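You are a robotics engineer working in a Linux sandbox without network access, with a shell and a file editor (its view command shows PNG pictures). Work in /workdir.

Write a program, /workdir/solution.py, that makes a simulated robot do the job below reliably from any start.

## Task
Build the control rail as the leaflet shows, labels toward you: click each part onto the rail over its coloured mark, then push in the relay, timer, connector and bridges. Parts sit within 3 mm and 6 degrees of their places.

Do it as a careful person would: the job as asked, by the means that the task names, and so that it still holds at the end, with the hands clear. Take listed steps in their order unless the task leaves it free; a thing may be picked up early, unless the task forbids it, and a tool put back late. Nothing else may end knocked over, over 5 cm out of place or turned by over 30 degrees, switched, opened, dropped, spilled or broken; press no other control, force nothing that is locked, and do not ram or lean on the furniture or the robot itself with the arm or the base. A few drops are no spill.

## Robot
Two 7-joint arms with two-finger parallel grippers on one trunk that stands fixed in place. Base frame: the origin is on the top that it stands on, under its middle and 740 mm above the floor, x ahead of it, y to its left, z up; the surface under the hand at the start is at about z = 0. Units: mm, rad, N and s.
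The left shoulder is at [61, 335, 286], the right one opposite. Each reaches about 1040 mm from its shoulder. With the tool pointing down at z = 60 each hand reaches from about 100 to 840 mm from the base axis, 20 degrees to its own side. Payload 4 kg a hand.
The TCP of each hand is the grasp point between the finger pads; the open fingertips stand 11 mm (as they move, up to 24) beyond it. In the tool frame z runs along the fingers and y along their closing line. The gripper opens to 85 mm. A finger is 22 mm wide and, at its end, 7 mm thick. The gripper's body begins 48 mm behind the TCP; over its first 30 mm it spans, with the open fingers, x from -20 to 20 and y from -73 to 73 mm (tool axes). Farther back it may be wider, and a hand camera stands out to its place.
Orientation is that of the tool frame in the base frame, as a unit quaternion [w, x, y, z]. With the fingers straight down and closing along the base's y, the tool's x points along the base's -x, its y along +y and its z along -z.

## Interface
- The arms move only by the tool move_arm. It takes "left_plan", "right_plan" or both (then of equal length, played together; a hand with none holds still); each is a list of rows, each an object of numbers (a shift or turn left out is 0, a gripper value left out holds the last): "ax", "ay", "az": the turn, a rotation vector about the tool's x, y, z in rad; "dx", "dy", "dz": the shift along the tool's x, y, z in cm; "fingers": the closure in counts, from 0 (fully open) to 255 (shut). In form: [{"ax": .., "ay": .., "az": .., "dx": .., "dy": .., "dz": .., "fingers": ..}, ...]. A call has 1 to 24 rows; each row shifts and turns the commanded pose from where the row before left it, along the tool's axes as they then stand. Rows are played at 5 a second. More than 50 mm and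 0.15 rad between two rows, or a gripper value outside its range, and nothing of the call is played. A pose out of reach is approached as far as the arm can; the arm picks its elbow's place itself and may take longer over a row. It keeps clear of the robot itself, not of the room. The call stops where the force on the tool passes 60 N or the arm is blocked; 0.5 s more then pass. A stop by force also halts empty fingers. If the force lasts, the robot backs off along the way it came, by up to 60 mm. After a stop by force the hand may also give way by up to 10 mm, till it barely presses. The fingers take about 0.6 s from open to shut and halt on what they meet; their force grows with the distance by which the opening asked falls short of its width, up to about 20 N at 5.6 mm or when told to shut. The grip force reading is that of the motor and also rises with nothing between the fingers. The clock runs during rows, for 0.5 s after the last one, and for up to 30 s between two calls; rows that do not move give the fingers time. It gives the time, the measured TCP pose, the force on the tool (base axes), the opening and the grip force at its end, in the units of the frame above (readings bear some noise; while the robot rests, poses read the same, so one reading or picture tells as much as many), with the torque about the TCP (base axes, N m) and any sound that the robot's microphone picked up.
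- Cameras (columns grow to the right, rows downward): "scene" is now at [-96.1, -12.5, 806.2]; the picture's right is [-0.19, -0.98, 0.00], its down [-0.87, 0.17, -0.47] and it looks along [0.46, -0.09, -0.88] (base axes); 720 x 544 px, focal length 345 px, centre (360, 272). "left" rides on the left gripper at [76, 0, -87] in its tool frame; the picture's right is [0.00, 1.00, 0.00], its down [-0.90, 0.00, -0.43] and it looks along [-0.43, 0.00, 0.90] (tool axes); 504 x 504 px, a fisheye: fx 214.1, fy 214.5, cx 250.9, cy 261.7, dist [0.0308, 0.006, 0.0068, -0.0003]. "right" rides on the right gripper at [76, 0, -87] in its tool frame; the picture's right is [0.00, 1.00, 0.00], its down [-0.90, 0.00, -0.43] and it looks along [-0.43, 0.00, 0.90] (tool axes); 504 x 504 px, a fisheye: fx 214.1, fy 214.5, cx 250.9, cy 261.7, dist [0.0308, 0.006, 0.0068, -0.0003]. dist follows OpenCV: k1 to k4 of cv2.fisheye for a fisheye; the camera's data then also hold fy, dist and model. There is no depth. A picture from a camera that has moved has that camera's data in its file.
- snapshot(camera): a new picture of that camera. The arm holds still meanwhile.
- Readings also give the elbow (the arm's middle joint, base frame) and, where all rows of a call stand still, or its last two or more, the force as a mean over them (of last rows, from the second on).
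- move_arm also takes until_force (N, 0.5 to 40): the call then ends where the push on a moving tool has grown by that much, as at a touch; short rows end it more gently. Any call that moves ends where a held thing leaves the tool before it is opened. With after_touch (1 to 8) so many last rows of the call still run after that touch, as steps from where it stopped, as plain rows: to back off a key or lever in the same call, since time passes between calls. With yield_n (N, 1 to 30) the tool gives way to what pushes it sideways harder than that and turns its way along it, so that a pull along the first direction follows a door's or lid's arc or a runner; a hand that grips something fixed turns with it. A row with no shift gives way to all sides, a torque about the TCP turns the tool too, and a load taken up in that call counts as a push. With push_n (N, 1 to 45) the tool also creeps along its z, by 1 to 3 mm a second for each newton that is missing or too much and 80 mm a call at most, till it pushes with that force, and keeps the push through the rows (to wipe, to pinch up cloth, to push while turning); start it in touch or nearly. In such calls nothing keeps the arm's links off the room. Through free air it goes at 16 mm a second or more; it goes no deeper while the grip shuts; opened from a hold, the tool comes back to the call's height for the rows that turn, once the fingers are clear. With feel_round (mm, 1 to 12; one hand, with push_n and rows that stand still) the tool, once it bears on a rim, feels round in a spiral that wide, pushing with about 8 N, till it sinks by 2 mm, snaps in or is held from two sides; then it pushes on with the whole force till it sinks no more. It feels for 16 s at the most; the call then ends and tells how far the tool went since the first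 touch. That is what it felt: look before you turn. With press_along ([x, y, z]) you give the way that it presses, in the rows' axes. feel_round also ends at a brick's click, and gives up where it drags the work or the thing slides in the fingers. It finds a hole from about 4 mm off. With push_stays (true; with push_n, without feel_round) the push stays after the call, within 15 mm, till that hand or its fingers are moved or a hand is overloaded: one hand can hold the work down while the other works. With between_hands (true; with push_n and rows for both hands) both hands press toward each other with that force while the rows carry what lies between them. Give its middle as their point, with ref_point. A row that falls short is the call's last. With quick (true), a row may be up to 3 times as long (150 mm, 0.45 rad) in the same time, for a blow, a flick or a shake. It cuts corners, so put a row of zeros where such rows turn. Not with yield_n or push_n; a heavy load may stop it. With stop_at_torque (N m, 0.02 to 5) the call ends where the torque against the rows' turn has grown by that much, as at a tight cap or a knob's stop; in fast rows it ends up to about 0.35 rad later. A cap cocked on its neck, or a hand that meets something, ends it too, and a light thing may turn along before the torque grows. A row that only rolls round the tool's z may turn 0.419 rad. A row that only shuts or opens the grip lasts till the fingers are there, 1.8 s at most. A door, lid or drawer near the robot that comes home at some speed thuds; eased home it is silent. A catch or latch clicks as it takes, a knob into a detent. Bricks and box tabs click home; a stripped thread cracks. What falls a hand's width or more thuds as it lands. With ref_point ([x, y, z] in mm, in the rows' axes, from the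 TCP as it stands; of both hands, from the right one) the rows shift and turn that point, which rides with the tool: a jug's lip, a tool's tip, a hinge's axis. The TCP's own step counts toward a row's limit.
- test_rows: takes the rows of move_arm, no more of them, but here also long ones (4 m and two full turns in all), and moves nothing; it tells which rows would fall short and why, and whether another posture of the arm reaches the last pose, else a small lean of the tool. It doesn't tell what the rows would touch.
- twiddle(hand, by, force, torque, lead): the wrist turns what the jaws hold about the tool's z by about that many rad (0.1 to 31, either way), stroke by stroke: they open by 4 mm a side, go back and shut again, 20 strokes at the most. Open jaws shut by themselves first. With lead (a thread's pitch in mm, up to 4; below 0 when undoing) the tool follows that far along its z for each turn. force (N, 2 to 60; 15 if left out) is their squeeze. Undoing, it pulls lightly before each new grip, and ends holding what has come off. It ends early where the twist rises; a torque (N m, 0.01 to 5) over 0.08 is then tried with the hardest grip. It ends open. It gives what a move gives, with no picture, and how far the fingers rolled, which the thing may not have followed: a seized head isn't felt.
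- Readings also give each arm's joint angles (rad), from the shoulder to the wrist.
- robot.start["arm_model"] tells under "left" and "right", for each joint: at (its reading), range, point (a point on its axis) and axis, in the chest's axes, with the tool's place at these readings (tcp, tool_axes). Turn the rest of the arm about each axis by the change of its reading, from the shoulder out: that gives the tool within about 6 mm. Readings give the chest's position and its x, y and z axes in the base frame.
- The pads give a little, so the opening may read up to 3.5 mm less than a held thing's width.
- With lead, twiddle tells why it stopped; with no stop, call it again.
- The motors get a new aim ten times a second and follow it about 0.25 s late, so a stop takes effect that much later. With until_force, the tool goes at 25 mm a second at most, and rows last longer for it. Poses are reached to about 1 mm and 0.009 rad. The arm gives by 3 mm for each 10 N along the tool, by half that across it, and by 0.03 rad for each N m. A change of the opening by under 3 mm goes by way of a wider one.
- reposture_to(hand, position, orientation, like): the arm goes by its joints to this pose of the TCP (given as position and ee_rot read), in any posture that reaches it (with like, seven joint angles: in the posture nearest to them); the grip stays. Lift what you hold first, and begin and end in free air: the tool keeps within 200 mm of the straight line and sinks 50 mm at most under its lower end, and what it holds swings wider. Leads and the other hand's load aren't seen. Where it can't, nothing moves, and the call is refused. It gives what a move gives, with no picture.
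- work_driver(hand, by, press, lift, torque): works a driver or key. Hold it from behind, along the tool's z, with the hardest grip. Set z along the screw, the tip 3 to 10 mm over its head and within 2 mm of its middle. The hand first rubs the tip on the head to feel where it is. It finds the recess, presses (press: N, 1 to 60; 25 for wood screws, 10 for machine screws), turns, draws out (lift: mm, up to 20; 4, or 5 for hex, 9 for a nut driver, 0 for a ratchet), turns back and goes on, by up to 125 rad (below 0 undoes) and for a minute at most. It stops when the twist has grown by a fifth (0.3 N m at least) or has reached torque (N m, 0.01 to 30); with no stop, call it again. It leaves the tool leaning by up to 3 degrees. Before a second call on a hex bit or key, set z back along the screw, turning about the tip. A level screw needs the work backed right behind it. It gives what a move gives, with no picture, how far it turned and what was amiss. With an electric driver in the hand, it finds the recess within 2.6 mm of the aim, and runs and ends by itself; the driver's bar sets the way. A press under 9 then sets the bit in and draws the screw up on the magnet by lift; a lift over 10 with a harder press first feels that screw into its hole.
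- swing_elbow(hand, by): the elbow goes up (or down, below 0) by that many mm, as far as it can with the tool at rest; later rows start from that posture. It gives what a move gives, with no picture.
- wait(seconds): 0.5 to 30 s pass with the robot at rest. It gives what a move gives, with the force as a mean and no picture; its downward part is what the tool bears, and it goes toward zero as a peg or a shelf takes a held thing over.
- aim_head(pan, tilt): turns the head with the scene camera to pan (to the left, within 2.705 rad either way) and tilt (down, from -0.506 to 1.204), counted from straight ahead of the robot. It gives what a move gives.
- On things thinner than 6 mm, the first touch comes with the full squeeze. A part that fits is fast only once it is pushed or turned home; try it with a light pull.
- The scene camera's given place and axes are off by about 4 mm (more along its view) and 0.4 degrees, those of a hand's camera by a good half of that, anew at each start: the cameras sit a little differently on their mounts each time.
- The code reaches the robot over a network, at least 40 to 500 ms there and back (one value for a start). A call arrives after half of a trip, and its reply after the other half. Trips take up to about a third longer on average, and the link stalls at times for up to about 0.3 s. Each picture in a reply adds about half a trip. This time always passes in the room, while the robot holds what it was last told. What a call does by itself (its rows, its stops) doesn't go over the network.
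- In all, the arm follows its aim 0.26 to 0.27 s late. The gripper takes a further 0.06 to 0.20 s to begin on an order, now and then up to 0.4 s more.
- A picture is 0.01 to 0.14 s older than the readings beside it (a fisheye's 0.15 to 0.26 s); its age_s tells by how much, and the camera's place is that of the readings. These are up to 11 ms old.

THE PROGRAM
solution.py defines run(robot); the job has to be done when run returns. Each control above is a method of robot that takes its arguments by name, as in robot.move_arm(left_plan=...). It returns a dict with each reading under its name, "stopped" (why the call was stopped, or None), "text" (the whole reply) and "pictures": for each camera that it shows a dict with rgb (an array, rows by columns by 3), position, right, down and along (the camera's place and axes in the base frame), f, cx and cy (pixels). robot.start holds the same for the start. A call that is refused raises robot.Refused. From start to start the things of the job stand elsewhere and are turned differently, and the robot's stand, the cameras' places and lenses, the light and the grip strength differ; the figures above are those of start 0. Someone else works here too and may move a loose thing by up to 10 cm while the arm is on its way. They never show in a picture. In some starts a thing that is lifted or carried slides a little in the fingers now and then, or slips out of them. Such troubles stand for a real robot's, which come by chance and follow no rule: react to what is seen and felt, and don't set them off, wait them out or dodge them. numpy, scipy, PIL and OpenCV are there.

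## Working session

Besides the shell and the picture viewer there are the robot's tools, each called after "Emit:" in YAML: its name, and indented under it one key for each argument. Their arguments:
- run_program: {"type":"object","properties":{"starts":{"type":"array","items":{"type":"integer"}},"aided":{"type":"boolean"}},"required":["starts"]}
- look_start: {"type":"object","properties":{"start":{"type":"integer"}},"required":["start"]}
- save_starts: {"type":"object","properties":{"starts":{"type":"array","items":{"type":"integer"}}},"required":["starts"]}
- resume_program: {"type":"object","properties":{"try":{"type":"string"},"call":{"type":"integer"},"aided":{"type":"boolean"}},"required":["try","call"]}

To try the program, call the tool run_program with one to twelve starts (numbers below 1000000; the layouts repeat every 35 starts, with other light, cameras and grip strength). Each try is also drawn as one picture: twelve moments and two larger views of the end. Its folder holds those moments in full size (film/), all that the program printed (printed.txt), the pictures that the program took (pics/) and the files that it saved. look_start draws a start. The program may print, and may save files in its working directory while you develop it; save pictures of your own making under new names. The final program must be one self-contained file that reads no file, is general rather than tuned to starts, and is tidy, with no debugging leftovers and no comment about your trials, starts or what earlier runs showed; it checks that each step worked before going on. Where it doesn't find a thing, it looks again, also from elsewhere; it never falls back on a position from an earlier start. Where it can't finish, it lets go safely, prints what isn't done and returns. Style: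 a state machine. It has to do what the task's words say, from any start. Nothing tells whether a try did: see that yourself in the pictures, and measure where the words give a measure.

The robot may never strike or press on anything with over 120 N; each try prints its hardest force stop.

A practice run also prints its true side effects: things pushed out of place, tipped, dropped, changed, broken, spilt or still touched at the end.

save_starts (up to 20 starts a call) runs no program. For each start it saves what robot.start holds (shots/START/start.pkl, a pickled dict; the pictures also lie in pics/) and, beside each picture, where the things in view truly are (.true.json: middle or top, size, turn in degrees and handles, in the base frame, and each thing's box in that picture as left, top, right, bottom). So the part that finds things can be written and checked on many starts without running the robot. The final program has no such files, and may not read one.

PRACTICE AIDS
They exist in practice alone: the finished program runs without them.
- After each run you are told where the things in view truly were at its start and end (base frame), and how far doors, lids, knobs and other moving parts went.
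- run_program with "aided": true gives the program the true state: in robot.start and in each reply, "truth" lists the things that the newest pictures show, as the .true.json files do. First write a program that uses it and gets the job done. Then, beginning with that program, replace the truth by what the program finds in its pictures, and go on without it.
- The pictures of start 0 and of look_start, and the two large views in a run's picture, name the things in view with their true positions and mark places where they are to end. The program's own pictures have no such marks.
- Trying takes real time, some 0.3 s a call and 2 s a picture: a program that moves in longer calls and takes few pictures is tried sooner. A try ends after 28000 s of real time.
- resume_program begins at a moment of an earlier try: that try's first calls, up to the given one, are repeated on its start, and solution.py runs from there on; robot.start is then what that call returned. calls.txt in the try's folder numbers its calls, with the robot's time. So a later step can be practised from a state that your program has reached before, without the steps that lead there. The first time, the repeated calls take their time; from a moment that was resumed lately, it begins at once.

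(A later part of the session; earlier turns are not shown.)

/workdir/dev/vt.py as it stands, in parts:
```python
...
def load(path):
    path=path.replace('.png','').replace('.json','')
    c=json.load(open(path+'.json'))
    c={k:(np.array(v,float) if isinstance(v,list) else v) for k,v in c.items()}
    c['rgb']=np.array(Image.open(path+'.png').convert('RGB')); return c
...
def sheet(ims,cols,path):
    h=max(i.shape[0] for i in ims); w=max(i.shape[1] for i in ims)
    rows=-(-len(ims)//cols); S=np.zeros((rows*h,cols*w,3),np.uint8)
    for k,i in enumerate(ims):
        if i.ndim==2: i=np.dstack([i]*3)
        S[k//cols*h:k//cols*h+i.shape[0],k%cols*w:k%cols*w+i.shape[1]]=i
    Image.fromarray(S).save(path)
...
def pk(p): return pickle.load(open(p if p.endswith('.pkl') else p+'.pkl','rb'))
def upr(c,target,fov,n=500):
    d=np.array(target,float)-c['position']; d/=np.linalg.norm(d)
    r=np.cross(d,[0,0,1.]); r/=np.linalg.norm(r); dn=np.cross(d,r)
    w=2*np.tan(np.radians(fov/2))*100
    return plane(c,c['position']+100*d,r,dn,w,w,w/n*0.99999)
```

View /workdir/v/a.png

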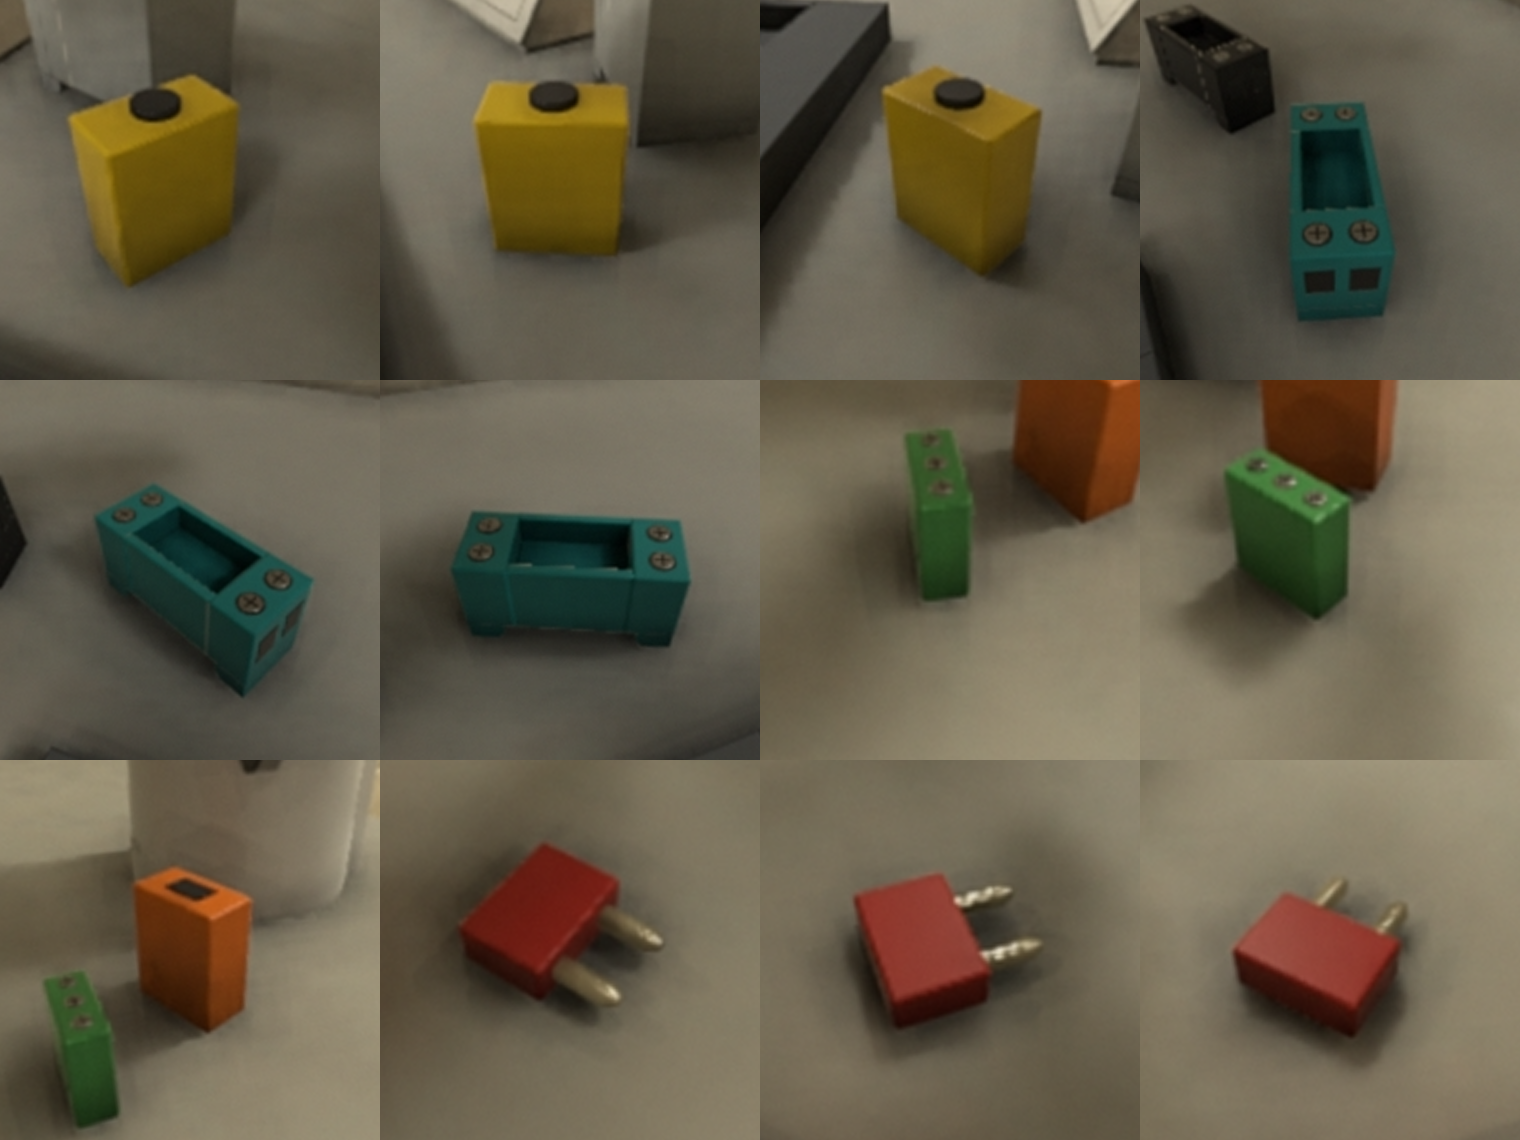

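```bash
cd /workdir/dev; cat > /tmp/a.py <<'E'
import sys; sys.path.insert(0,'/workdir/dev')
from vt import *
d='/workdir/runs/008_start0/'
e='/workdir/runs/008_start70/'
ims=[]
for n,t,f in [(d+'brk_0',[210,-528,35],55),(d+'brk_1',[210,-528,35],55),(d+'slot_0',[235,215,15],70),(d+'green_0',[166,227,23],50),(d+'stop_0',[549,191,20],50),(d+'stop_2',[549,191,20],50),(e+'br_held1',None,50),(e+'ho_2',None,50),(e+'ins_0',[310,-84,62],45),(e+'ins_1',[310,-84,58],45),(e+'ins_2',[310,-84,58],45),(e+'ins_3',[310,-84,50],40)]:
    c=pk(n)
    if t is None: t=c['tcp']+c['R'][:,2]*20
    ims.append(upr(c,t,f,380))
sheet(ims,4,'/workdir/v/a.png')
E
python3 /tmp/a.py; tail -42 /workdir/runs/008_start70/printed.txt | cut -c1-220 | head -24
```

```text
jump right [350. -17. 230.] err [-0.2 -0.4 -0.4] [0.   0.07 0.03] dt 8.2 F [0.2, -0.1, -0.7] M [-0.02, 0.01, 0.0] gap 22.9 
    like [ 0.31  0.26  0.    2.2  -1.18  0.81 -0.97] got [ 0.34  0.26  0.03  2.21 -1.18  0.83 -0.96] E [ 161.34 -297.1   692.79] [162.0, -299.2, 693.0]
[[ -1.    -0.01  -0.   349.91]
 [  0.    -0.71   0.71   1.53]
 [ -0.01   0.71   0.71 218.14]
 [  0.     0.     0.     1.  ]]
jump left [349.87  72.9  289.74] err [-0.17  0.3  -0.34] [ 0.24  0.05 -0.01] dt 7.8 F [-1.0, 0.3, -0.3] M [-0.01, 0.03, -0.05] gap 85.0 
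    like [ 0.13  0.11  0.    2.13 -0.95  1.03  0.45] got [ 0.07  0.11 -0.07  2.13 -0.94  1.03  0.44] E [105.33 323.96 704.01] [106.0, 335.1, 704.9]
go left [349.89  44.66 261.41] err [ 0.01 -0.36  0.49] [ 0.13 -0.11  0.18] dt 1.4 F [0.4, 0.1, -0.4] M [0.01, -0.03, 0.03] gap 22.3 
test {'stopped': None, 'text': 'every row is in reach', 'every row is in reach': '', 'pictures': {}}
go left [349.89  34.78 251.49] err [0.41 0.12 0.01] [ 0.13 -0.11  0.18] dt 1.6 F [0.9, 0.6, 0.0] M [-0.01, 0.04, -0.02] gap 22.3 
go left [349.48  32.54 249.37] err [0.52 0.56 0.13] [-0.24 -0.15 -0.05] dt 1.0 F [-0.3, -0.1, -0.7] M [0.01, -0.02, 0.02] gap 22.3 
go left [349.38  29.99 247.11] err [ 0.32 -0.39  0.29] [-0.    0.25  0.17] dt 1.1 F [0.2, 0.2, -0.1] M [0.03, 0.01, 0.02] gap 22.3 
go left [349.57  30.93 246.95] err [ 0.33 -0.23  0.75] [ 0.13  0.11 -0.02] dt 1.0 F [0.4, 0.3, -0.5] M [-0.03, 0.02, -0.03] gap 22.3 
go left [349.9   27.72 244.41] err [0.4  0.18 0.49] [ 0.13 -0.14 -0.18] dt 1.3 F [0.5, -0.1, -0.3] M [0.0, -0.02, 0.01] gap 22.3 
go left [349.49  25.42 241.8 ] err [-0.39  0.18 -0.5 ] [ 0.27 -0.21  0.1 ] dt 1.0 F [0.9, 0.7, 0.1] M [0.01, -0.02, 0.01] gap 22.3 
go left [350.29  23.3  240.66] err [-0.29  0.3   0.24] [0.15 0.1  0.1 ] dt 1.1 F [0.2, 0.1, 0.5] M [0.0, -0.01, -0.01] gap 22.3 
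go left [350.19  23.19 239.93] err [-0.49  0.41 -0.03] [-0.12 -0.1   0.07] dt 1.1 F [0.3, 0.7, -1.0] M [-0.02, -0.01, -0.03] gap 22.3 
grip 0 8.9 40.1 F [-0.4, -0.2, 0.5] dt 1.4 
grip 40 39.7 0.0 F [0.3, -0.3, -0.1] dt 1.2 
go left [350.17  58.49 275.34] err [-0.77 -0.09  0.56] [-0.12 -0.25  0.01] dt 1.1 F [0.5, 0.2, 0.1] M [0.03, 0.01, 0.01] gap 8.9 
jump right [ 420. -400.  300.] err [-0.2 -0.6  0.3] [ 0.02 -0.26  0.  ] dt 4.7 F [-0.2, 0.5, -0.4] M [0.03, 0.03, -0.02] gap 39.7 
    like [-0.19  0.16  0.    1.71  0.    1.27 -1.9 ] got [-0.15  0.15  0.06  1.71 -0.01  1.27 -1.89] E [ 124.82 -342.6   701.29] [124.0, -344.5, 700.7]
jump left [309.98 -84.2  171.99] err [ 0.42  0.2  -0.09] [0.04 0.13 0.08] dt 3.7 F [-0.8, 1.1, 0.3] M [-0.01, -0.02, 0.0] gap 8.9 
```

View /workdir/v/a.png

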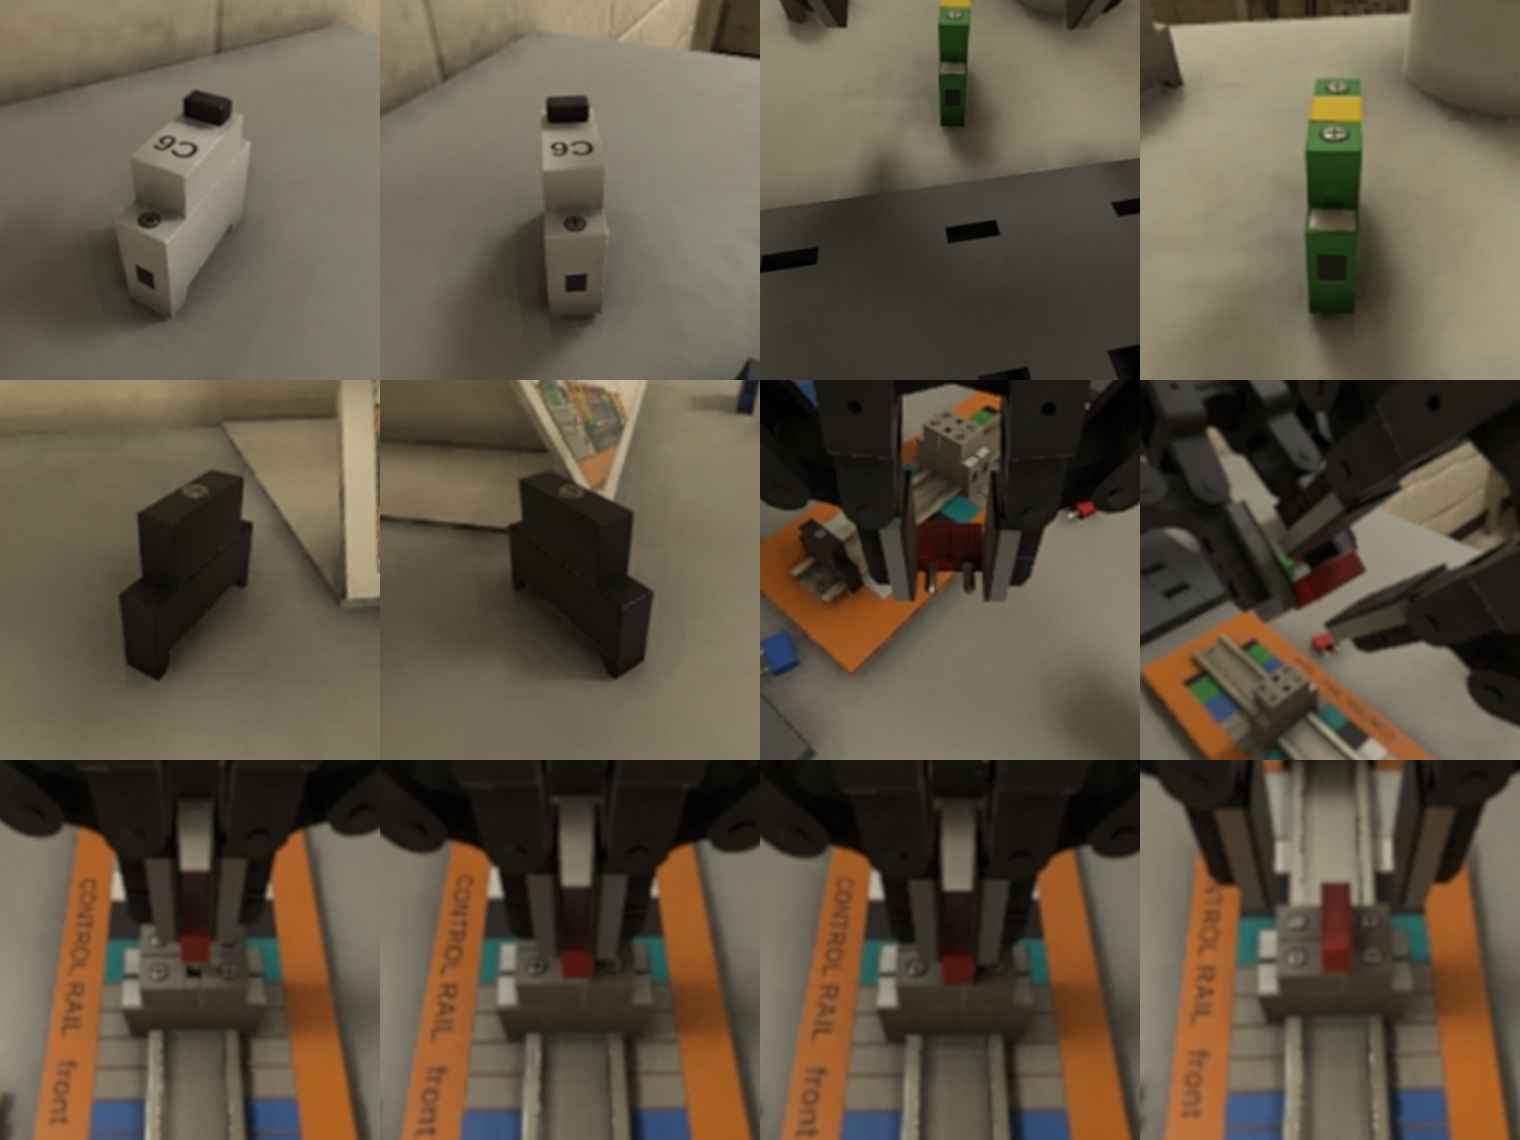

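```bash
cd /workdir; tail -22 runs/008_start70/printed.txt | cut -c1-260; grep -n heard runs/008_start70/printed.txt | cut -c1-250; grep -n -i "stop\|refus\|short\|no post" runs/008_start0/printed.txt | cut -c1-330; python3 - <<'E'
import pickle
c=pickle.load(open('/workdir/runs/008_start70/ins_3.pkl','rb')); print(c['truth'])
E
```

```text
go left [350.17  58.49 275.34] err [-0.77 -0.09  0.56] [-0.12 -0.25  0.01] dt 1.1 F [0.5, 0.2, 0.1] M [0.03, 0.01, 0.01] gap 8.9 
jump right [ 420. -400.  300.] err [-0.2 -0.6  0.3] [ 0.02 -0.26  0.  ] dt 4.7 F [-0.2, 0.5, -0.4] M [0.03, 0.03, -0.02] gap 39.7 
    like [-0.19  0.16  0.    1.71  0.    1.27 -1.9 ] got [-0.15  0.15  0.06  1.71 -0.01  1.27 -1.89] E [ 124.82 -342.6   701.29] [124.0, -344.5, 700.7]
jump left [309.98 -84.2  171.99] err [ 0.42  0.2  -0.09] [0.04 0.13 0.08] dt 3.7 F [-0.8, 1.1, 0.3] M [-0.01, -0.02, 0.0] gap 8.9 
    like [ 1.02  0.54  0.    1.58 -0.01  1.02  0.55] got [ 0.99  0.54 -0.04  1.58  0.02  1.02  0.54] E [172.44 145.07 646.58] [184.1, 150.7, 645.2]
go left [309.98 -84.2  112.99] err [-0.28  0.1   0.41] [0.04 0.13 0.08] dt 1.3 F [0.2, -0.2, 0.3] M [0.02, 0.02, -0.02] gap 8.9 
go left [310.27 -84.31 109.58] err [-0.57 -0.19 -0.38] [0.08 0.27 0.25] dt 1.0 F [-0.5, 0.6, 0.3] M [-0.01, -0.01, 0.01] gap 8.9 
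go left [310.55 -84.01 107.37] err [-0.25 -0.09  0.13] [ 0.03 -0.16 -0.07] dt 1.1 F [-0.2, 0.7, -0.3] M [0.01, -0.02, 0.02] gap 8.9 
go left [310.55 -84.01  87.37] err [-0.35  0.31  5.43] [ 0.03 -0.16 -0.07] dt 2.8 F [-0.2, -0.6, 1.1] M [0.03, -0.03, 0.01] gap 8.9 stopped in row 10 (left hand): the force on the tool changed by as much as was asked; the commanded pose now lies on the row's l
go left [310.55 -84.01  90.8 ] err [-0.15 -0.49  2.  ] [ 0.12 -0.08 -0.07] dt 1.4 F [-1.0, 1.5, 4.0] M [0.07, 0.04, 0.0] gap 8.9 
go left [310.55 -84.01  88.8 ] err [-0.15 -0.59  4.  ] [ 0.12 -0.08 -0.07] dt 1.3 F [-1.2, 1.7, 8.3] M [0.18, 0.08, 0.04] gap 8.9 
go left [310.55 -84.01  86.8 ] err [-0.05 -0.59  6.  ] [ 0.03 -0.16 -0.23] dt 1.2 F [-1.7, 1.1, 11.2] M [0.2, 0.1, 0.0] gap 8.9 
go left [310.55 -84.01  84.8 ] err [-0.05 -0.69  7.9 ] [ 0.12 -0.08 -0.23] dt 1.3 F [-2.2, 2.2, 15.2] M [0.25, 0.1, 0.06] gap 8.9 
go left [310.55 -84.01  82.8 ] err [-0.05 -0.79  9.9 ] [ 0.12 -0.08 -0.23] dt 1.2 F [-3.1, 3.6, 18.6] M [0.27, 0.15, -0.03] gap 8.9 
go left [310.55 -84.01  80.8 ] err [ 0.05 -0.89 11.9 ] [ 0.12 -0.08 -0.23] dt 1.3 F [-3.7, 4.5, 20.6] M [0.3, 0.17, -0.02] gap 8.9 
go left [310.55 -84.01  78.8 ] err [ 0.05 -0.99 13.9 ] [ 0.12 -0.08 -0.23] dt 1.2 F [-4.7, 6.4, 25.9] M [0.34, 0.16, -0.01] gap 8.9 
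go left [310.55 -84.01  76.8 ] err [ 0.05 -0.99 15.8 ] [ 0.03 -0.16 -0.23] dt 1.3 F [-4.7, 5.6, 28.5] M [0.31, 0.14, 0.06] gap 8.9 
go left [310.55 -84.01  74.8 ] err [ 0.15 -0.99 17.8 ] [-0.05 -0.24 -0.23] dt 1.2 F [-6.1, 8.5, 31.9] M [0.29, 0.2, 0.02] gap 8.9 
go left [310.55 -84.01  72.8 ] err [ 0.15 -0.99 19.7 ] [-0.21 -0.24 -0.23] dt 1.3 F [-5.5, 9.1, 36.7] M [0.29, 0.16, 0.0] gap 8.9 
go left [310.55 -84.01  76.8 ] err [ 0.15 -0.99 15.7 ] [-0.21 -0.24 -0.23] dt 1.0 F [-5.3, 7.5, 30.7] M [0.23, 0.12, 0.02] gap 8.9 
grip 30 29.9 0.0 F [-0.7, -0.7, 1.1] dt 1.5 
go left [310.55 -84.01 116.8 ] err [-0.95  0.21  0.8 ] [-0.05 -0.08 -0.23] dt 0.9 F [-0.3, 0.6, -0.2] M [-0.01, 0.04, -0.02] gap 29.9 
19:go right [309.87 -82.51  64.8 ] err [0.03 0.21 4.2 ] [ 0.06 -0.34 -0.1 ] dt 1.7 F [0.7, 0.5, -3.0] M [0.06, -0.04, -0.01] gap 36.0 heard: snap | stopped in row 6 (right hand): the force on the tool changed by as much as was asked; the commanded po
35:go right [310.54 -94.79  65.41] err [-0.64 -0.91  3.19] [-0.28 -0.27 -0.13] dt 2.0 F [-0.1, -0.3, -2.5] M [-0.1, -0.08, -0.03] gap 36.0 heard: snap | stopped in row 6 (right hand): the force on the tool changed by as much as was asked; the command
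13:jump right [ 466.84 -532.38  172.78] err [ -81.24 -140.92   46.92] [ 13.72 -47.07 -98.67] dt 6.6 F [0.0, 8.4, 1.7] M [-0.28, -0.07, 0.12] gap 84.4 stops so far: 1, the hardest at 60 N | stopped (right hand): the force on the tool passed its limit at 60 N (the readings are from after the stop); the commanded pose is now the me
15:go right [ 466.84 -532.38   82.78] err [-1.54 -3.32 -0.78] [ 0.68  0.44 -0.66] dt 3.8 F [-0.8, 0.8, -0.5] M [-0.02, -0.03, 0.03] gap 85.4 stops so far: 1, the hardest at 60 N
16:go right [ 466.84 -532.38  132.78] err [-2.04 -3.82 -0.78] [ 0.82  0.4  -0.73] dt 1.6 F [0.3, 0.3, -0.1] M [0.0, 0.01, 0.01] gap 85.4 stops so far: 1, the hardest at 60 N
17:go right [ 447.57 -548.54  132.78] err [-1.57 -3.36 -0.98] [ 0.89  0.3  -0.73] dt 2.1 F [0.2, -0.8, -0.3] M [-0.04, -0.01, -0.05] gap 85.4 stops so far: 1, the hardest at 60 N
18:go right [ 447.57 -548.54   82.78] err [-0.97 -2.56 -0.78] [ 0.9   0.25 -0.88] dt 1.2 F [0.0, -0.2, 0.3] M [0.0, 0.0, 0.01] gap 85.4 stops so far: 1, the hardest at 60 N
19:go right [ 447.57 -548.54  132.78] err [-1.77 -3.26 -0.48] [ 0.98  0.24 -0.7 ] dt 1.7 F [-0.1, -1.0, -0.5] M [-0.01, -0.01, -0.02] gap 85.4 stops so far: 1, the hardest at 60 N
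20:go right [ 422.43 -548.54  132.78] err [-1.63 -2.46 -0.98] [ 0.96  0.15 -0.6 ] dt 1.8 F [-0.1, -0.2, 0.2] M [0.03, 0.0, -0.02] gap 85.4 stops so far: 1, the hardest at 60 N
21:go right [ 422.43 -548.54   82.78] err [-2.23 -2.26 -0.78] [ 0.75  0.27 -0.61] dt 1.2 F [-0.2, -0.2, -0.3] M [0.01, 0.01, -0.01] gap 85.4 stops so far: 1, the hardest at 60 N
22:go right [ 422.43 -548.54  212.78] err [-1.63 -4.36  0.22] [ 0.98  0.12 -0.66] dt 1.9 F [0.1, -1.4, -0.8] M [0.02, -0.03, -0.01] gap 85.4 stops so far: 1, the hardest at 60 N
23:no posture [ 199.35 -557.27  190.75]
24:go right [ 199.35 -557.27  100.75] err [15.85  0.57  8.15] [ 1.31 -0.03 -0.84] dt 2.4 F [0.0, -0.5, -0.1] M [0.0, 0.03, 0.02] gap 85.4 right hand out of reach, approached as far as the arm can: row 6 (row 6: joint 4 at its end (1 is at the shoulder); short by 19.0 mm and 0.0 rad) | stops so far: 1, the hardest at 60 N
25:go right [ 199.35 -557.27  150.75] err [16.05 -0.93  9.15] [ 1.39 -0.15 -0.88] dt 1.6 F [0.5, -0.2, -0.1] M [0.01, 0.01, -0.01] gap 85.4 stops so far: 1, the hardest at 60 N
26:go right [ 183.02 -543.57  150.75] err [16.78  0.17  9.25] [ 1.47  0.08 -1.02] dt 1.8 F [1.4, -0.3, -0.2] M [-0.01, 0.03, 0.02] gap 85.4 stops so far: 1, the hardest at 60 N
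27:go right [ 183.02 -543.57  100.75] err [15.68  1.57  8.35] [ 1.48  0.24 -0.9 ] dt 1.3 F [0.3, 0.5, 0.4] M [0.01, -0.03, 0.02] gap 85.4 stops so far: 1, the hardest at 60 N
28:go right [ 183.02 -543.57  230.75] err [17.28 -1.63  7.95] [ 1.64 -0.2  -0.78] dt 2.0 F [-0.5, -0.6, 0.7] M [-0.01, 0.01, 0.01] gap 85.4 stops so far: 1, the hardest at 60 N
29:jump right [ 420. -400.  400.] err [-0.1 -0.1 -0.4] [0.06 0.1  0.1 ] dt 6.2 F [-0.1, 0.5, 0.8] M [-0.01, 0.01, 0.04] gap 85.4 stops so far: 1, the hardest at 60 N
31:jump left [ 157.43 -274.54  167.78] err [-0.03 -0.16  0.22] [ 0.07 -0.19 -0.05] dt 11.1 F [0.0, 0.0, -0.1] M [0.0, 0.02, -0.02] gap 85.0 stops so far: 1, the hardest at 60 N
33:go left [ 157.43 -274.54   77.78] err [ 0.67 -0.16  1.32] [ 0.18 -0.16 -0.14] dt 1.6 F [0.1, 0.3, 0.4] M [-0.02, 0.0, 0.04] gap 85.0 stops so far: 1, the hardest at 60 N
34:go left [ 157.43 -274.54  127.78] err [0.47 0.94 0.42] [ 0.07 -0.19 -0.05] dt 1.6 F [0.3, 0.2, 0.0] M [0.01, 0.04, 0.02] gap 85.0 stops so far: 1, the hardest at 60 N
35:go left [ 138.16 -258.38  127.78] err [0.54 0.58 0.22] [-0.04  0.08  0.12] dt 2.0 F [0.0, 0.2, 0.2] M [0.0, -0.01, 0.0] gap 85.0 stops so far: 1, the hardest at 60 N
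36:go left [ 138.16 -258.38   77.78] err [ 0.44  0.28 -0.18] [-0.11  0.17  0.01] dt 1.2 F [-0.4, -0.2, -0.9] M [0.0, 0.04, -0.02] gap 85.0 stops so far: 1, the hardest at 60 N
37:go left [ 138.16 -258.38  207.78] err [-0.16  0.38  0.52] [ 0.03 -0.17  0.12] dt 1.8 F [0.6, 0.0, -0.2] M [0.0, 0.0, 0.03] gap 85.0 stops so far: 1, the hardest at 60 N
38:no posture [195.02  -6.95 142.85]
39:go left [195.02  -6.95  52.85] err [-1.02 -6.95  4.55] [-0.01  0.23 -1.77] dt 4.5 F [0.5, 0.4, -0.4] M [0.02, 0.01, -0.02] gap 85.0 left hand out of reach, approached as far as the arm can: row 7 (row 7: joint 4 at its end (1 is at the shoulder); short by 10.0 mm and 0.035 rad) | stops so far: 1, the hardest at 60 N
40:go left [195.02  -6.95 102.85] err [-1.02 -7.35  5.05] [ 0.13  0.06 -1.73] dt 1.7 F [0.0, 0.1, -0.1] M [0.03, -0.02, -0.02] gap 85.0 stops so far: 1, the hardest at 60 N
41:go left [159.2   18.13 102.85] err [-0.4  -7.43  4.95] [-0.15 -0.02 -1.56] dt 2.3 F [-0.5, 0.2, 0.8] M [0.02, -0.03, -0.01] gap 85.0 stops so far: 1, the hardest at 60 N
42:go left [159.2   18.13  52.85] err [-1.3  -7.43  5.55] [-0.18  0.35 -1.7 ] dt 1.2 F [0.3, 0.9, 1.1] M [0.01, 0.03, 0.01] gap 85.0 stops so far: 1, the hardest at 60 N
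43:go left [159.2   18.13 102.85] err [ 0.5  -7.23  5.25] [-0.05  0.01 -1.59] dt 1.6 F [0.4, 0.7, -0.6] M [0.0, 0.0, -0.01] gap 85.0 stops so far: 1, the hardest at 60 N
44:go left [153.05  52.98 102.85] err [ 0.55 -6.68  5.45] [-0.07  0.29 -1.69] dt 1.8 F [0.2, -0.7, 0.8] M [0.01, 0.0, -0.02] gap 85.0 stops so far: 1, the hardest at 60 N
45:go left [153.05  52.98  52.85] err [ 0.25 -6.68  4.15] [ 0.04  0.28 -1.73] dt 1.2 F [-0.9, -0.2, -0.2] M [-0.02, 0.01, 0.03] gap 85.0 stops so far: 1, the hardest at 60 N
46:go left [153.05  52.98 182.85] err [-0.65 -6.18  6.55] [-0.19 -0.21 -1.54] dt 1.9 F [-0.3, -0.3, 0.0] M [0.0, 0.02, -0.03] gap 85.0 stops so far: 1, the hardest at 60 N
47:jump left [179.1  224.86 147.47] err [-0.3   0.14 -0.27] [ 0.03 -0.06  0.09] dt 8.1 F [0.2, 0.5, -0.6] M [0.02, 0.01, 0.0] gap 85.0 stops so far: 1, the hardest at 60 N
49:go left [179.1  224.86  57.47] err [-0.    0.14 -0.57] [ 0.   -0.06 -0.02] dt 2.0 F [-0.3, -0.3, 0.9] M [0.0, -0.03, -0.01] gap 85.0 stops so far: 1, the hardest at 60 N
50:go left [179.1  224.86 107.47] err [-0.   -0.46 -0.07] [-0.02 -0.28 -0.02] dt 1.7 F [-0.2, -0.1, 0.1] M [0.0, -0.05, 0.01] gap 85.0 stops so far: 1, the hardest at 60 N
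51:go left [198.52 258.48 107.47] err [-0.32 -0.78 -0.27] [0.26 0.14 0.02] dt 2.6 F [0.4, 0.0, -0.7] M [-0.02, 0.02, -0.06] gap 85.0 stops so far: 1, the hardest at 60 N
52:go left [198.52 258.48  57.47] err [-1.62 -0.38  2.03] [0.03 0.77 0.01] dt 1.2 F [-0.5, -1.1, 9.5] M [-0.31, 0.31, -0.06] gap 85.7 stops so far: 1, the hardest at 60 N
53:go left [198.52 258.48 187.47] err [-0.72  0.52 -0.97] [-0.17 -0.33  0.2 ] dt 1.9 F [0.2, 0.9, -0.5] M [0.03, 0.01, 0.03] gap 84.9 stops so far: 1, the hardest at 60 N
54:jump left [135.32 232.41 178.75] err [-0.32  0.39 -0.05] [ 0.01 -0.06  0.13] dt 1.9 F [-0.3, 0.4, -0.3] M [0.0, 0.0, -0.02] gap 84.9 stops so far: 1, the hardest at 60 N
56:go left [135.32 232.41  88.75] err [-0.42  0.39 -0.35] [ 0.04  0.08 -0.13] dt 1.4 F [0.1, 0.2, 0.0] M [0.03, -0.02, 0.0] gap 84.9 stops so far: 1, the hardest at 60 N
57:go left [135.32 232.41 138.75] err [-0.22  0.59  0.85] [-0.1  -0.31 -0.08] dt 1.6 F [0.0, 0.2, -0.4] M [0.01, 0.01, 0.06] gap 84.9 stops so far: 1, the hardest at 60 N
58:go left [142.14 206.98 138.75] err [-0.14  0.12  0.25] [-0.14  0.07  0.13] dt 2.2 F [0.2, 0.2, -0.4] M [-0.03, -0.01, 0.01] gap 84.9 stops so far: 1, the hardest at 60 N
59:go left [142.14 206.98  88.75] err [-0.14  0.82 -0.35] [-0.3   0.24 -0.1 ] dt 1.2 F [-0.2, 0.1, -0.1] M [0.02, -0.01, 0.01] gap 84.9 stops so far: 1, the hardest at 60 N
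60:go left [142.14 206.98 218.75] err [-0.14  0.32  0.45] [-0.18  0.06  0.03] dt 2.7 F [-0.1, 0.5, -0.4] M [0.01, -0.02, 0.0] gap 84.9 stops so far: 1, the hardest at 60 N
61:jump left [581.98 185.18 172.48] err [ 1.12  0.02 -0.38] [-0.11 -0.13  0.15] dt 10.2 F [-0.3, 0.6, 0.3] M [0.01, 0.0, -0.02] gap 84.9 stops so far: 1, the hardest at 60 N
63:go left [581.98 185.18  82.48] err [ 0.62 -1.48 -0.78] [-0.36 -0.1   0.15] dt 1.2 F [0.3, 0.1, -0.5] M [-0.01, 0.05, -0.03] gap 85.5 stops so far: 1, the hardest at 60 N
64:go left [581.98 185.18 132.48] err [ 0.02 -0.68  0.12] [-0.11 -0.13  0.15] dt 1.7 F [0.0, 0.0, -0.8] M [0.0, 0.0, -0.01] gap 85.2 stops so far: 1, the hardest at 60 N
65:go left [574.66 169.47 132.48] err [ 0.24 -0.77 -0.08] [ 0.   -0.2  -0.06] dt 1.8 F [-0.3, 0.0, -0.2] M [0.02, -0.02, 0.02] gap 85.2 stops so far: 1, the hardest at 60 N
66:go left [574.66 169.47  82.48] err [-0.76 -0.57  0.12] [-0.14 -0.15 -0.01] dt 1.3 F [-0.9, -0.3, -0.8] M [0.01, 0.01, -0.01] gap 85.2 stops so far: 1, the hardest at 60 N
67:go left [574.66 169.47 132.48] err [-0.16 -0.77  0.02] [-0.1  -0.06 -0.03] dt 1.7 F [-0.1, -0.5, 0.9] M [0.05, -0.01, 0.01] gap 85.2 stops so far: 1, the hardest at 60 N
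68:go left [554.82 158.02 132.48] err [ 0.88  0.28 -0.58] [ 0.08  0.08 -0.13] dt 1.8 F [-0.5, -0.8, 0.0] M [-0.05, 0.01, -0.01] gap 85.2 stops so far: 1, the hardest at 60 N
69:go left [554.82 158.02  82.48] err [ 0.08 -0.92 -0.78] [0.08 0.15 0.02] dt 1.4 F [-0.1, 0.8, 0.0] M [0.01, 0.01, 0.0] gap 85.2 stops so far: 1, the hardest at 60 N
70:go left [554.82 158.02 212.48] err [-1.02 -1.62 -0.28] [0.44 0.1  0.23] dt 1.9 F [0.2, -0.5, -0.2] M [-0.02, 0.02, 0.01] gap 85.2 stops so far: 1, the hardest at 60 N
71:jump left [196.53  -0.   254.  ] err [ 0.47  0.3  -0.4 ] [ 0.21 -0.07  0.14] dt 10.9 F [0.8, 0.0, 0.1] M [-0.01, 0.0, -0.01] gap 85.2 stops so far: 1, the hardest at 60 N
73:jump left [160.99 112.72 254.  ] err [0.41 0.08 0.  ] [0.06 0.15 0.21] dt 3.2 F [1.2, 0.0, 0.1] M [0.0, 0.0, -0.02] gap 85.2 stops so far: 1, the hardest at 60 N
[{'name': 'red bridge', 'centre': [310.0, -85.0, 62.0], 'size': [23.0, 9.0, 27.0], 'yaw': 90.0, 'tilt': 0, 'foot_top_z': [49.0, 76.0]}, {'name': 'red bridge', 'centre': [221.0, -127.0, 5.0], 'size': [23.0, 9.0, 27.0], 'yaw': -22.0, 'tilt': 90, 'foot_top_z': [0.0, 9.0]}, {'name': 'blue bridge', 'centre': [297.0, 101.0, 5.0], 'size': [23.0, 9.0, 27.0], 'yaw': -19.0, 'tilt': 90, 'foot_top_z': [0.0, 9.0]}, {'name': 'power supply', 'centre': [559.0, -338.0, 28.0], 'size': [40.0, 56.0, 56.0], 'yaw': 161.0, 'tilt': 0, 'foot_top_z': [0.0, 56.0]}, {'name': 'circuit breaker', 'centre': [210.0, -528.0, 32.0], 'size': [18.0, 56.0, 63.0], 'yaw': -61.0, 'tilt': 0, 'foot_top_z': [0.0, 63.0]}, {'name': 'black relay socket', 'centre': [525.0, -505.0, 14.0], 'size': [22.0, 56.0, 28.0], 'yaw': 105.0, 'tilt': 0, 'foot_top_z': [0.0, 28.0]}, {'name': 'teal timer socket', 'centre': [435.0, -514.0, 14.0], 'size': [22.0, 56.0, 28.0], 'yaw': 66.0, 'tilt': 0, 'foot_top_z':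 [0.0, 28.0]}, {'name': 'grey rail terminal', 'centre': [310.0, -90.0, 37.0], 'size': [12.0, 52.0, 46.0], 'yaw': -90.0, 'tilt': 0, 'foot_top_z': [14.0, 60.0]}, {'name': 'grey rail terminal', 'centre': [310.0, -78.0, 37.0], 'size': [12.0, 52.0, 46.0], 'yaw': 90.0, 'tilt': 0, 'foot_top_z': [14.0, 60.0]}, {'name': 'grey rail terminal', 'centre': [58.0, 147.0, 23.0], 'size': [12.0, 52.0, 46.0], 'yaw': 50.0, 'tilt': 0, 'foot_top_z': [0.0, 46.0]}, {'name': 'grey rail terminal', 'centre': [517.0, 315.0, 23.0], 'size': [12.0, 52.0, 46.0], 'yaw': -43.0, 'tilt': 0, 'foot_top_z': [0.0, 46.0]}, {'name': 'blue rail terminal', 'centre': [459.0, -74.0, 23.0], 'size': [12.0, 52.0, 46.0], 'yaw': -11.0, 'tilt': 0, 'foot_top_z': [0.0, 46.0]}, {'name': 'blue rail terminal', 'centre': [431.0, 367.0, 23.0], 'size': [12.0, 52.0, 46.0], 'yaw': 151.0, 'tilt': 0, 'foot_top_z': [0.0, 46.0]}, {'name': 'green rail terminal', 'centre': [328.0, 405.0, 23.0], 'size': [12.0, 52.0, 46.0], 'yaw': 170.0, 'tilt': 0, 'foot_top_z': [0.0, 46.0]}, {'name': 'green rail terminal', 'centre': [166.0, 227.0, 23.0], 'size': [12.0, 52.0, 46.0], 'yaw': -102.0, 'tilt': 0, 'foot_top_z': [0.0, 46.0]}, {'name': 'end stop', 'centre': [549.0, 191.0, 19.0], 'size': [10.0, 46.0, 38.0], 'yaw': 48.0, 'tilt': 0, 'foot_top_z': [0.0, 38.0]}]
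```

```bash
cd /workdir; cat shots/0/pics/*scene.true.json | head -c 1800; echo; ls shots/0/pics; cat tab.py; cat dev/cal1.py | head -80
```

```text
{"time_s": 0.0, "things": [{"name": "red bridge", "centre": [204.0, 44.0, 5.0], "size": [23.0, 9.0, 27.0], "yaw": 40.0, "tilt": 90, "foot_top_z": [0.0, 9.0], "box": [307, 316, 320, 329]}, {"name": "red bridge", "centre": [221.0, -127.0, 5.0], "size": [23.0, 9.0, 27.0], "yaw": -22.0, "tilt": 90, "foot_top_z": [0.0, 9.0], "box": [373, 300, 385, 310]}, {"name": "blue bridge", "centre": [297.0, 101.0, 5.0], "size": [23.0, 9.0, 27.0], "yaw": -19.0, "tilt": 90, "foot_top_z": [0.0, 9.0], "box": [279, 289, 292, 299]}, {"name": "power supply", "centre": [559.0, -338.0, 28.0], "size": [40.0, 56.0, 56.0], "yaw": 161.0, "tilt": 0, "foot_top_z": [0.0, 56.0], "box": [413, 172, 435, 197]}, {"name": "circuit breaker", "centre": [210.0, -528.0, 32.0], "size": [18.0, 56.0, 63.0], "yaw": -61.0, "tilt": 0, "foot_top_z": [0.0, 63.0], "box": [524, 264, 548, 280]}, {"name": "black relay socket", "centre": [525.0, -505.0, 14.0], "size": [22.0, 56.0, 28.0], "yaw": 105.0, "tilt": 0, "foot_top_z": [0.0, 28.0], "box": [470, 177, 490, 198]}, {"name": "teal timer socket", "centre": [435.0, -514.0, 14.0], "size": [22.0, 56.0, 28.0], "yaw": 66.0, "tilt": 0, "foot_top_z": [0.0, 28.0], "box": [488, 200, 500, 222]}, {"name": "grey rail terminal", "centre": [410.0, 74.0, 23.0], "size": [12.0, 52.0, 46.0], "yaw": -44.0, "tilt": 0, "foot_top_z": [0.0, 46.0], "box": [280, 242, 300, 261]}, {"name": "grey rail terminal", "centre": [418.0, 0.0, 23.0], "size": [12.0, 52.0, 46.0], "yaw": 57.0, "tilt": 0, "foot_top_z": [0.0, 46.0], "box": [311, 233, 324, 256]}, {"name": "grey rail terminal", "centre": [58.0, 147.0, 23.0], "size": [12.0, 52.0, 46.0], "yaw": 50.0, "tilt":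 0, "foot_top_z": [0.0, 46.0], "box": [263, 380, 284, 406]}, {"name": "grey rail terminal", "centre": [517.0, 315.0, 23.0], "size": [12.0, 52.0, 46
000_left.json
000_left.png
000_left.true.json
000_right.json
000_right.png
000_right.true.json
000_scene.json
000_scene.png
000_scene.true.json
import json,collections,numpy as np
S={}
for s in range(35):
    T={}
    for c in ['scene','left','right']:
        for t in json.load(open(f'shots/{s}/pics/000_{c}.true.json'))['things']:
            T[(t['name'],tuple(t.get('centre',t.get('top',[]))))]=t
    S[s]=list(T.values())
by=collections.defaultdict(list)
for s in S:
    for t in S[s]: by[t['name']].append((s,t))
for n,l in by.items():
    print(n,len(l),set(tuple(t['size']) for s,t in l), collections.Counter((t.get('tilt'),tuple(t['foot_top_z'])) for s,t in l))
    P=np.array([t['centre'] for s,t in l]); print('   ',P.min(0),P.max(0))
print([len(S[s]) for s in S])
print(set(k for s in S for t in S[s] for k in t))
print()
for s in S:
    odd=[(t['name'],t['centre'],t['yaw'],t['tilt'],t['foot_top_z']) for t in S[s] if not((t['tilt']==0 or ('bridge' in t['name'] and t['tilt']==90)) and t['foot_top_z'][0]==0)]
    print(s,odd)
from PIL import Image,ImageDraw
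im=Image.new('RGB',(1500,900),'white');d=ImageDraw.Draw(im)
col={'red bridge':'red','blue bridge':'blue','power supply':'cyan','circuit breaker':'magenta','black relay socket':'black','teal timer socket':'teal','grey rail terminal':'grey','blue rail terminal':'navy','green rail terminal':'green','end stop':'brown','orange relay':'orange'}
for s in S:
    for t in S[s]:
        x,y,_=t['centre']; u,v=750-y,750-x
        d.ellipse([u-4,v-4,u+4,v+4],fill=col[t['name']]); d.text((u+4,v),str(s),fill='black')
for g in range(-700,701,100):
    d.line([750-g,0,750-g,900],fill='#ddd'); d.text((750-g,880),str(g),fill='black')
    d.line([0,750-g,1500,750-g],fill='#ddd'); d.text((0,750-g),str(g),fill='black')
im.save('v/a.png')
from cal0 import *
np.set_printoptions(precision=3,suppress=True,linewidth=160)
C=[pk(run+'cal_%s%d'%(h,k)) for h in('right','left') for k in range(9)]
hi=[0]*9+[1]*9; bi=[0]*3+[1]*6+[1]*3+[2]*6
for mode in('geo','geo+intr','geo+intr+sep'):
    if 'sep' in mode: bi=[0]*3+[1]*6+[3]*3+[2]*6
    g=np.r_[B0*212.6/215.2,39.6,0,0,0,0]
    x=np.r_[310,31,11,0,0,0,0.0, 307.4,31,11,0,0,.012, 303,31,11,0,0,.031, 307.4,31,11,0,0,.012,np.zeros(18)]
    x=np.r_[[310,31,11,0,0,0.],[307.4,31,11,0,0,.012],[303,31,11,0,0,.031],[307.4,31,11,0,0,.012],np.zeros(18)]
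    E=lambda x,i:x[24+9*hi[i]:33+9*hi[i]]
    for rng in(8,6,4,3,2,2):
        P,T=pts(g);M=[]
        for i,c in enumerate(C):
            R,o=board(x[6*bi[i]:]);M.append(meas(cam(c,E(x,i)),P@R.T+o,T@R.T,rng))
        g0=g.copy()
        def res(z,split=False):
            xx=z[:42].copy(); gg=g.copy(); gg[1:27]=z[42:]
            if 'intr' not in mode: xx[30:33]=0;xx[39:42]=0
            P,T=pts(gg);r=[]
            for i,(c,m) in enumerate(zip(C,M)):
                R,o=board(xx[6*bi[i]:]); r.append(((proj(cam(c,E(xx,i)),P@R.T+o)-m[0])*m[1]).sum(1)[m[2]])
            if split: return r
            return np.concatenate(r+[(z[42:]-g0[1:27])*.5,(z[:42]-x)*.01])
        z=least_squares(res,np.r_[x,g[1:27]],loss='cauchy',f_scale=rng/6,x_scale='jac',max_nfev=8).x
        x=z[:42]; g[1:27]=z[42:]
    print(mode)
    for k in range(4): print(' board',x[6*k:6*k+3],np.degrees(x[6*k+3:6*k+6]))
    for k in(24,33): print(' cam',x[k:k+3],np.degrees(x[k+3:k+6]),x[k+6:k+9])
    print('  rms',[round(float(np.median(abs(r))*1.48),2) for r in res(z,True)])
    print(g[25:27], (g[1:25:2]+g[2:26:2])/2)
```

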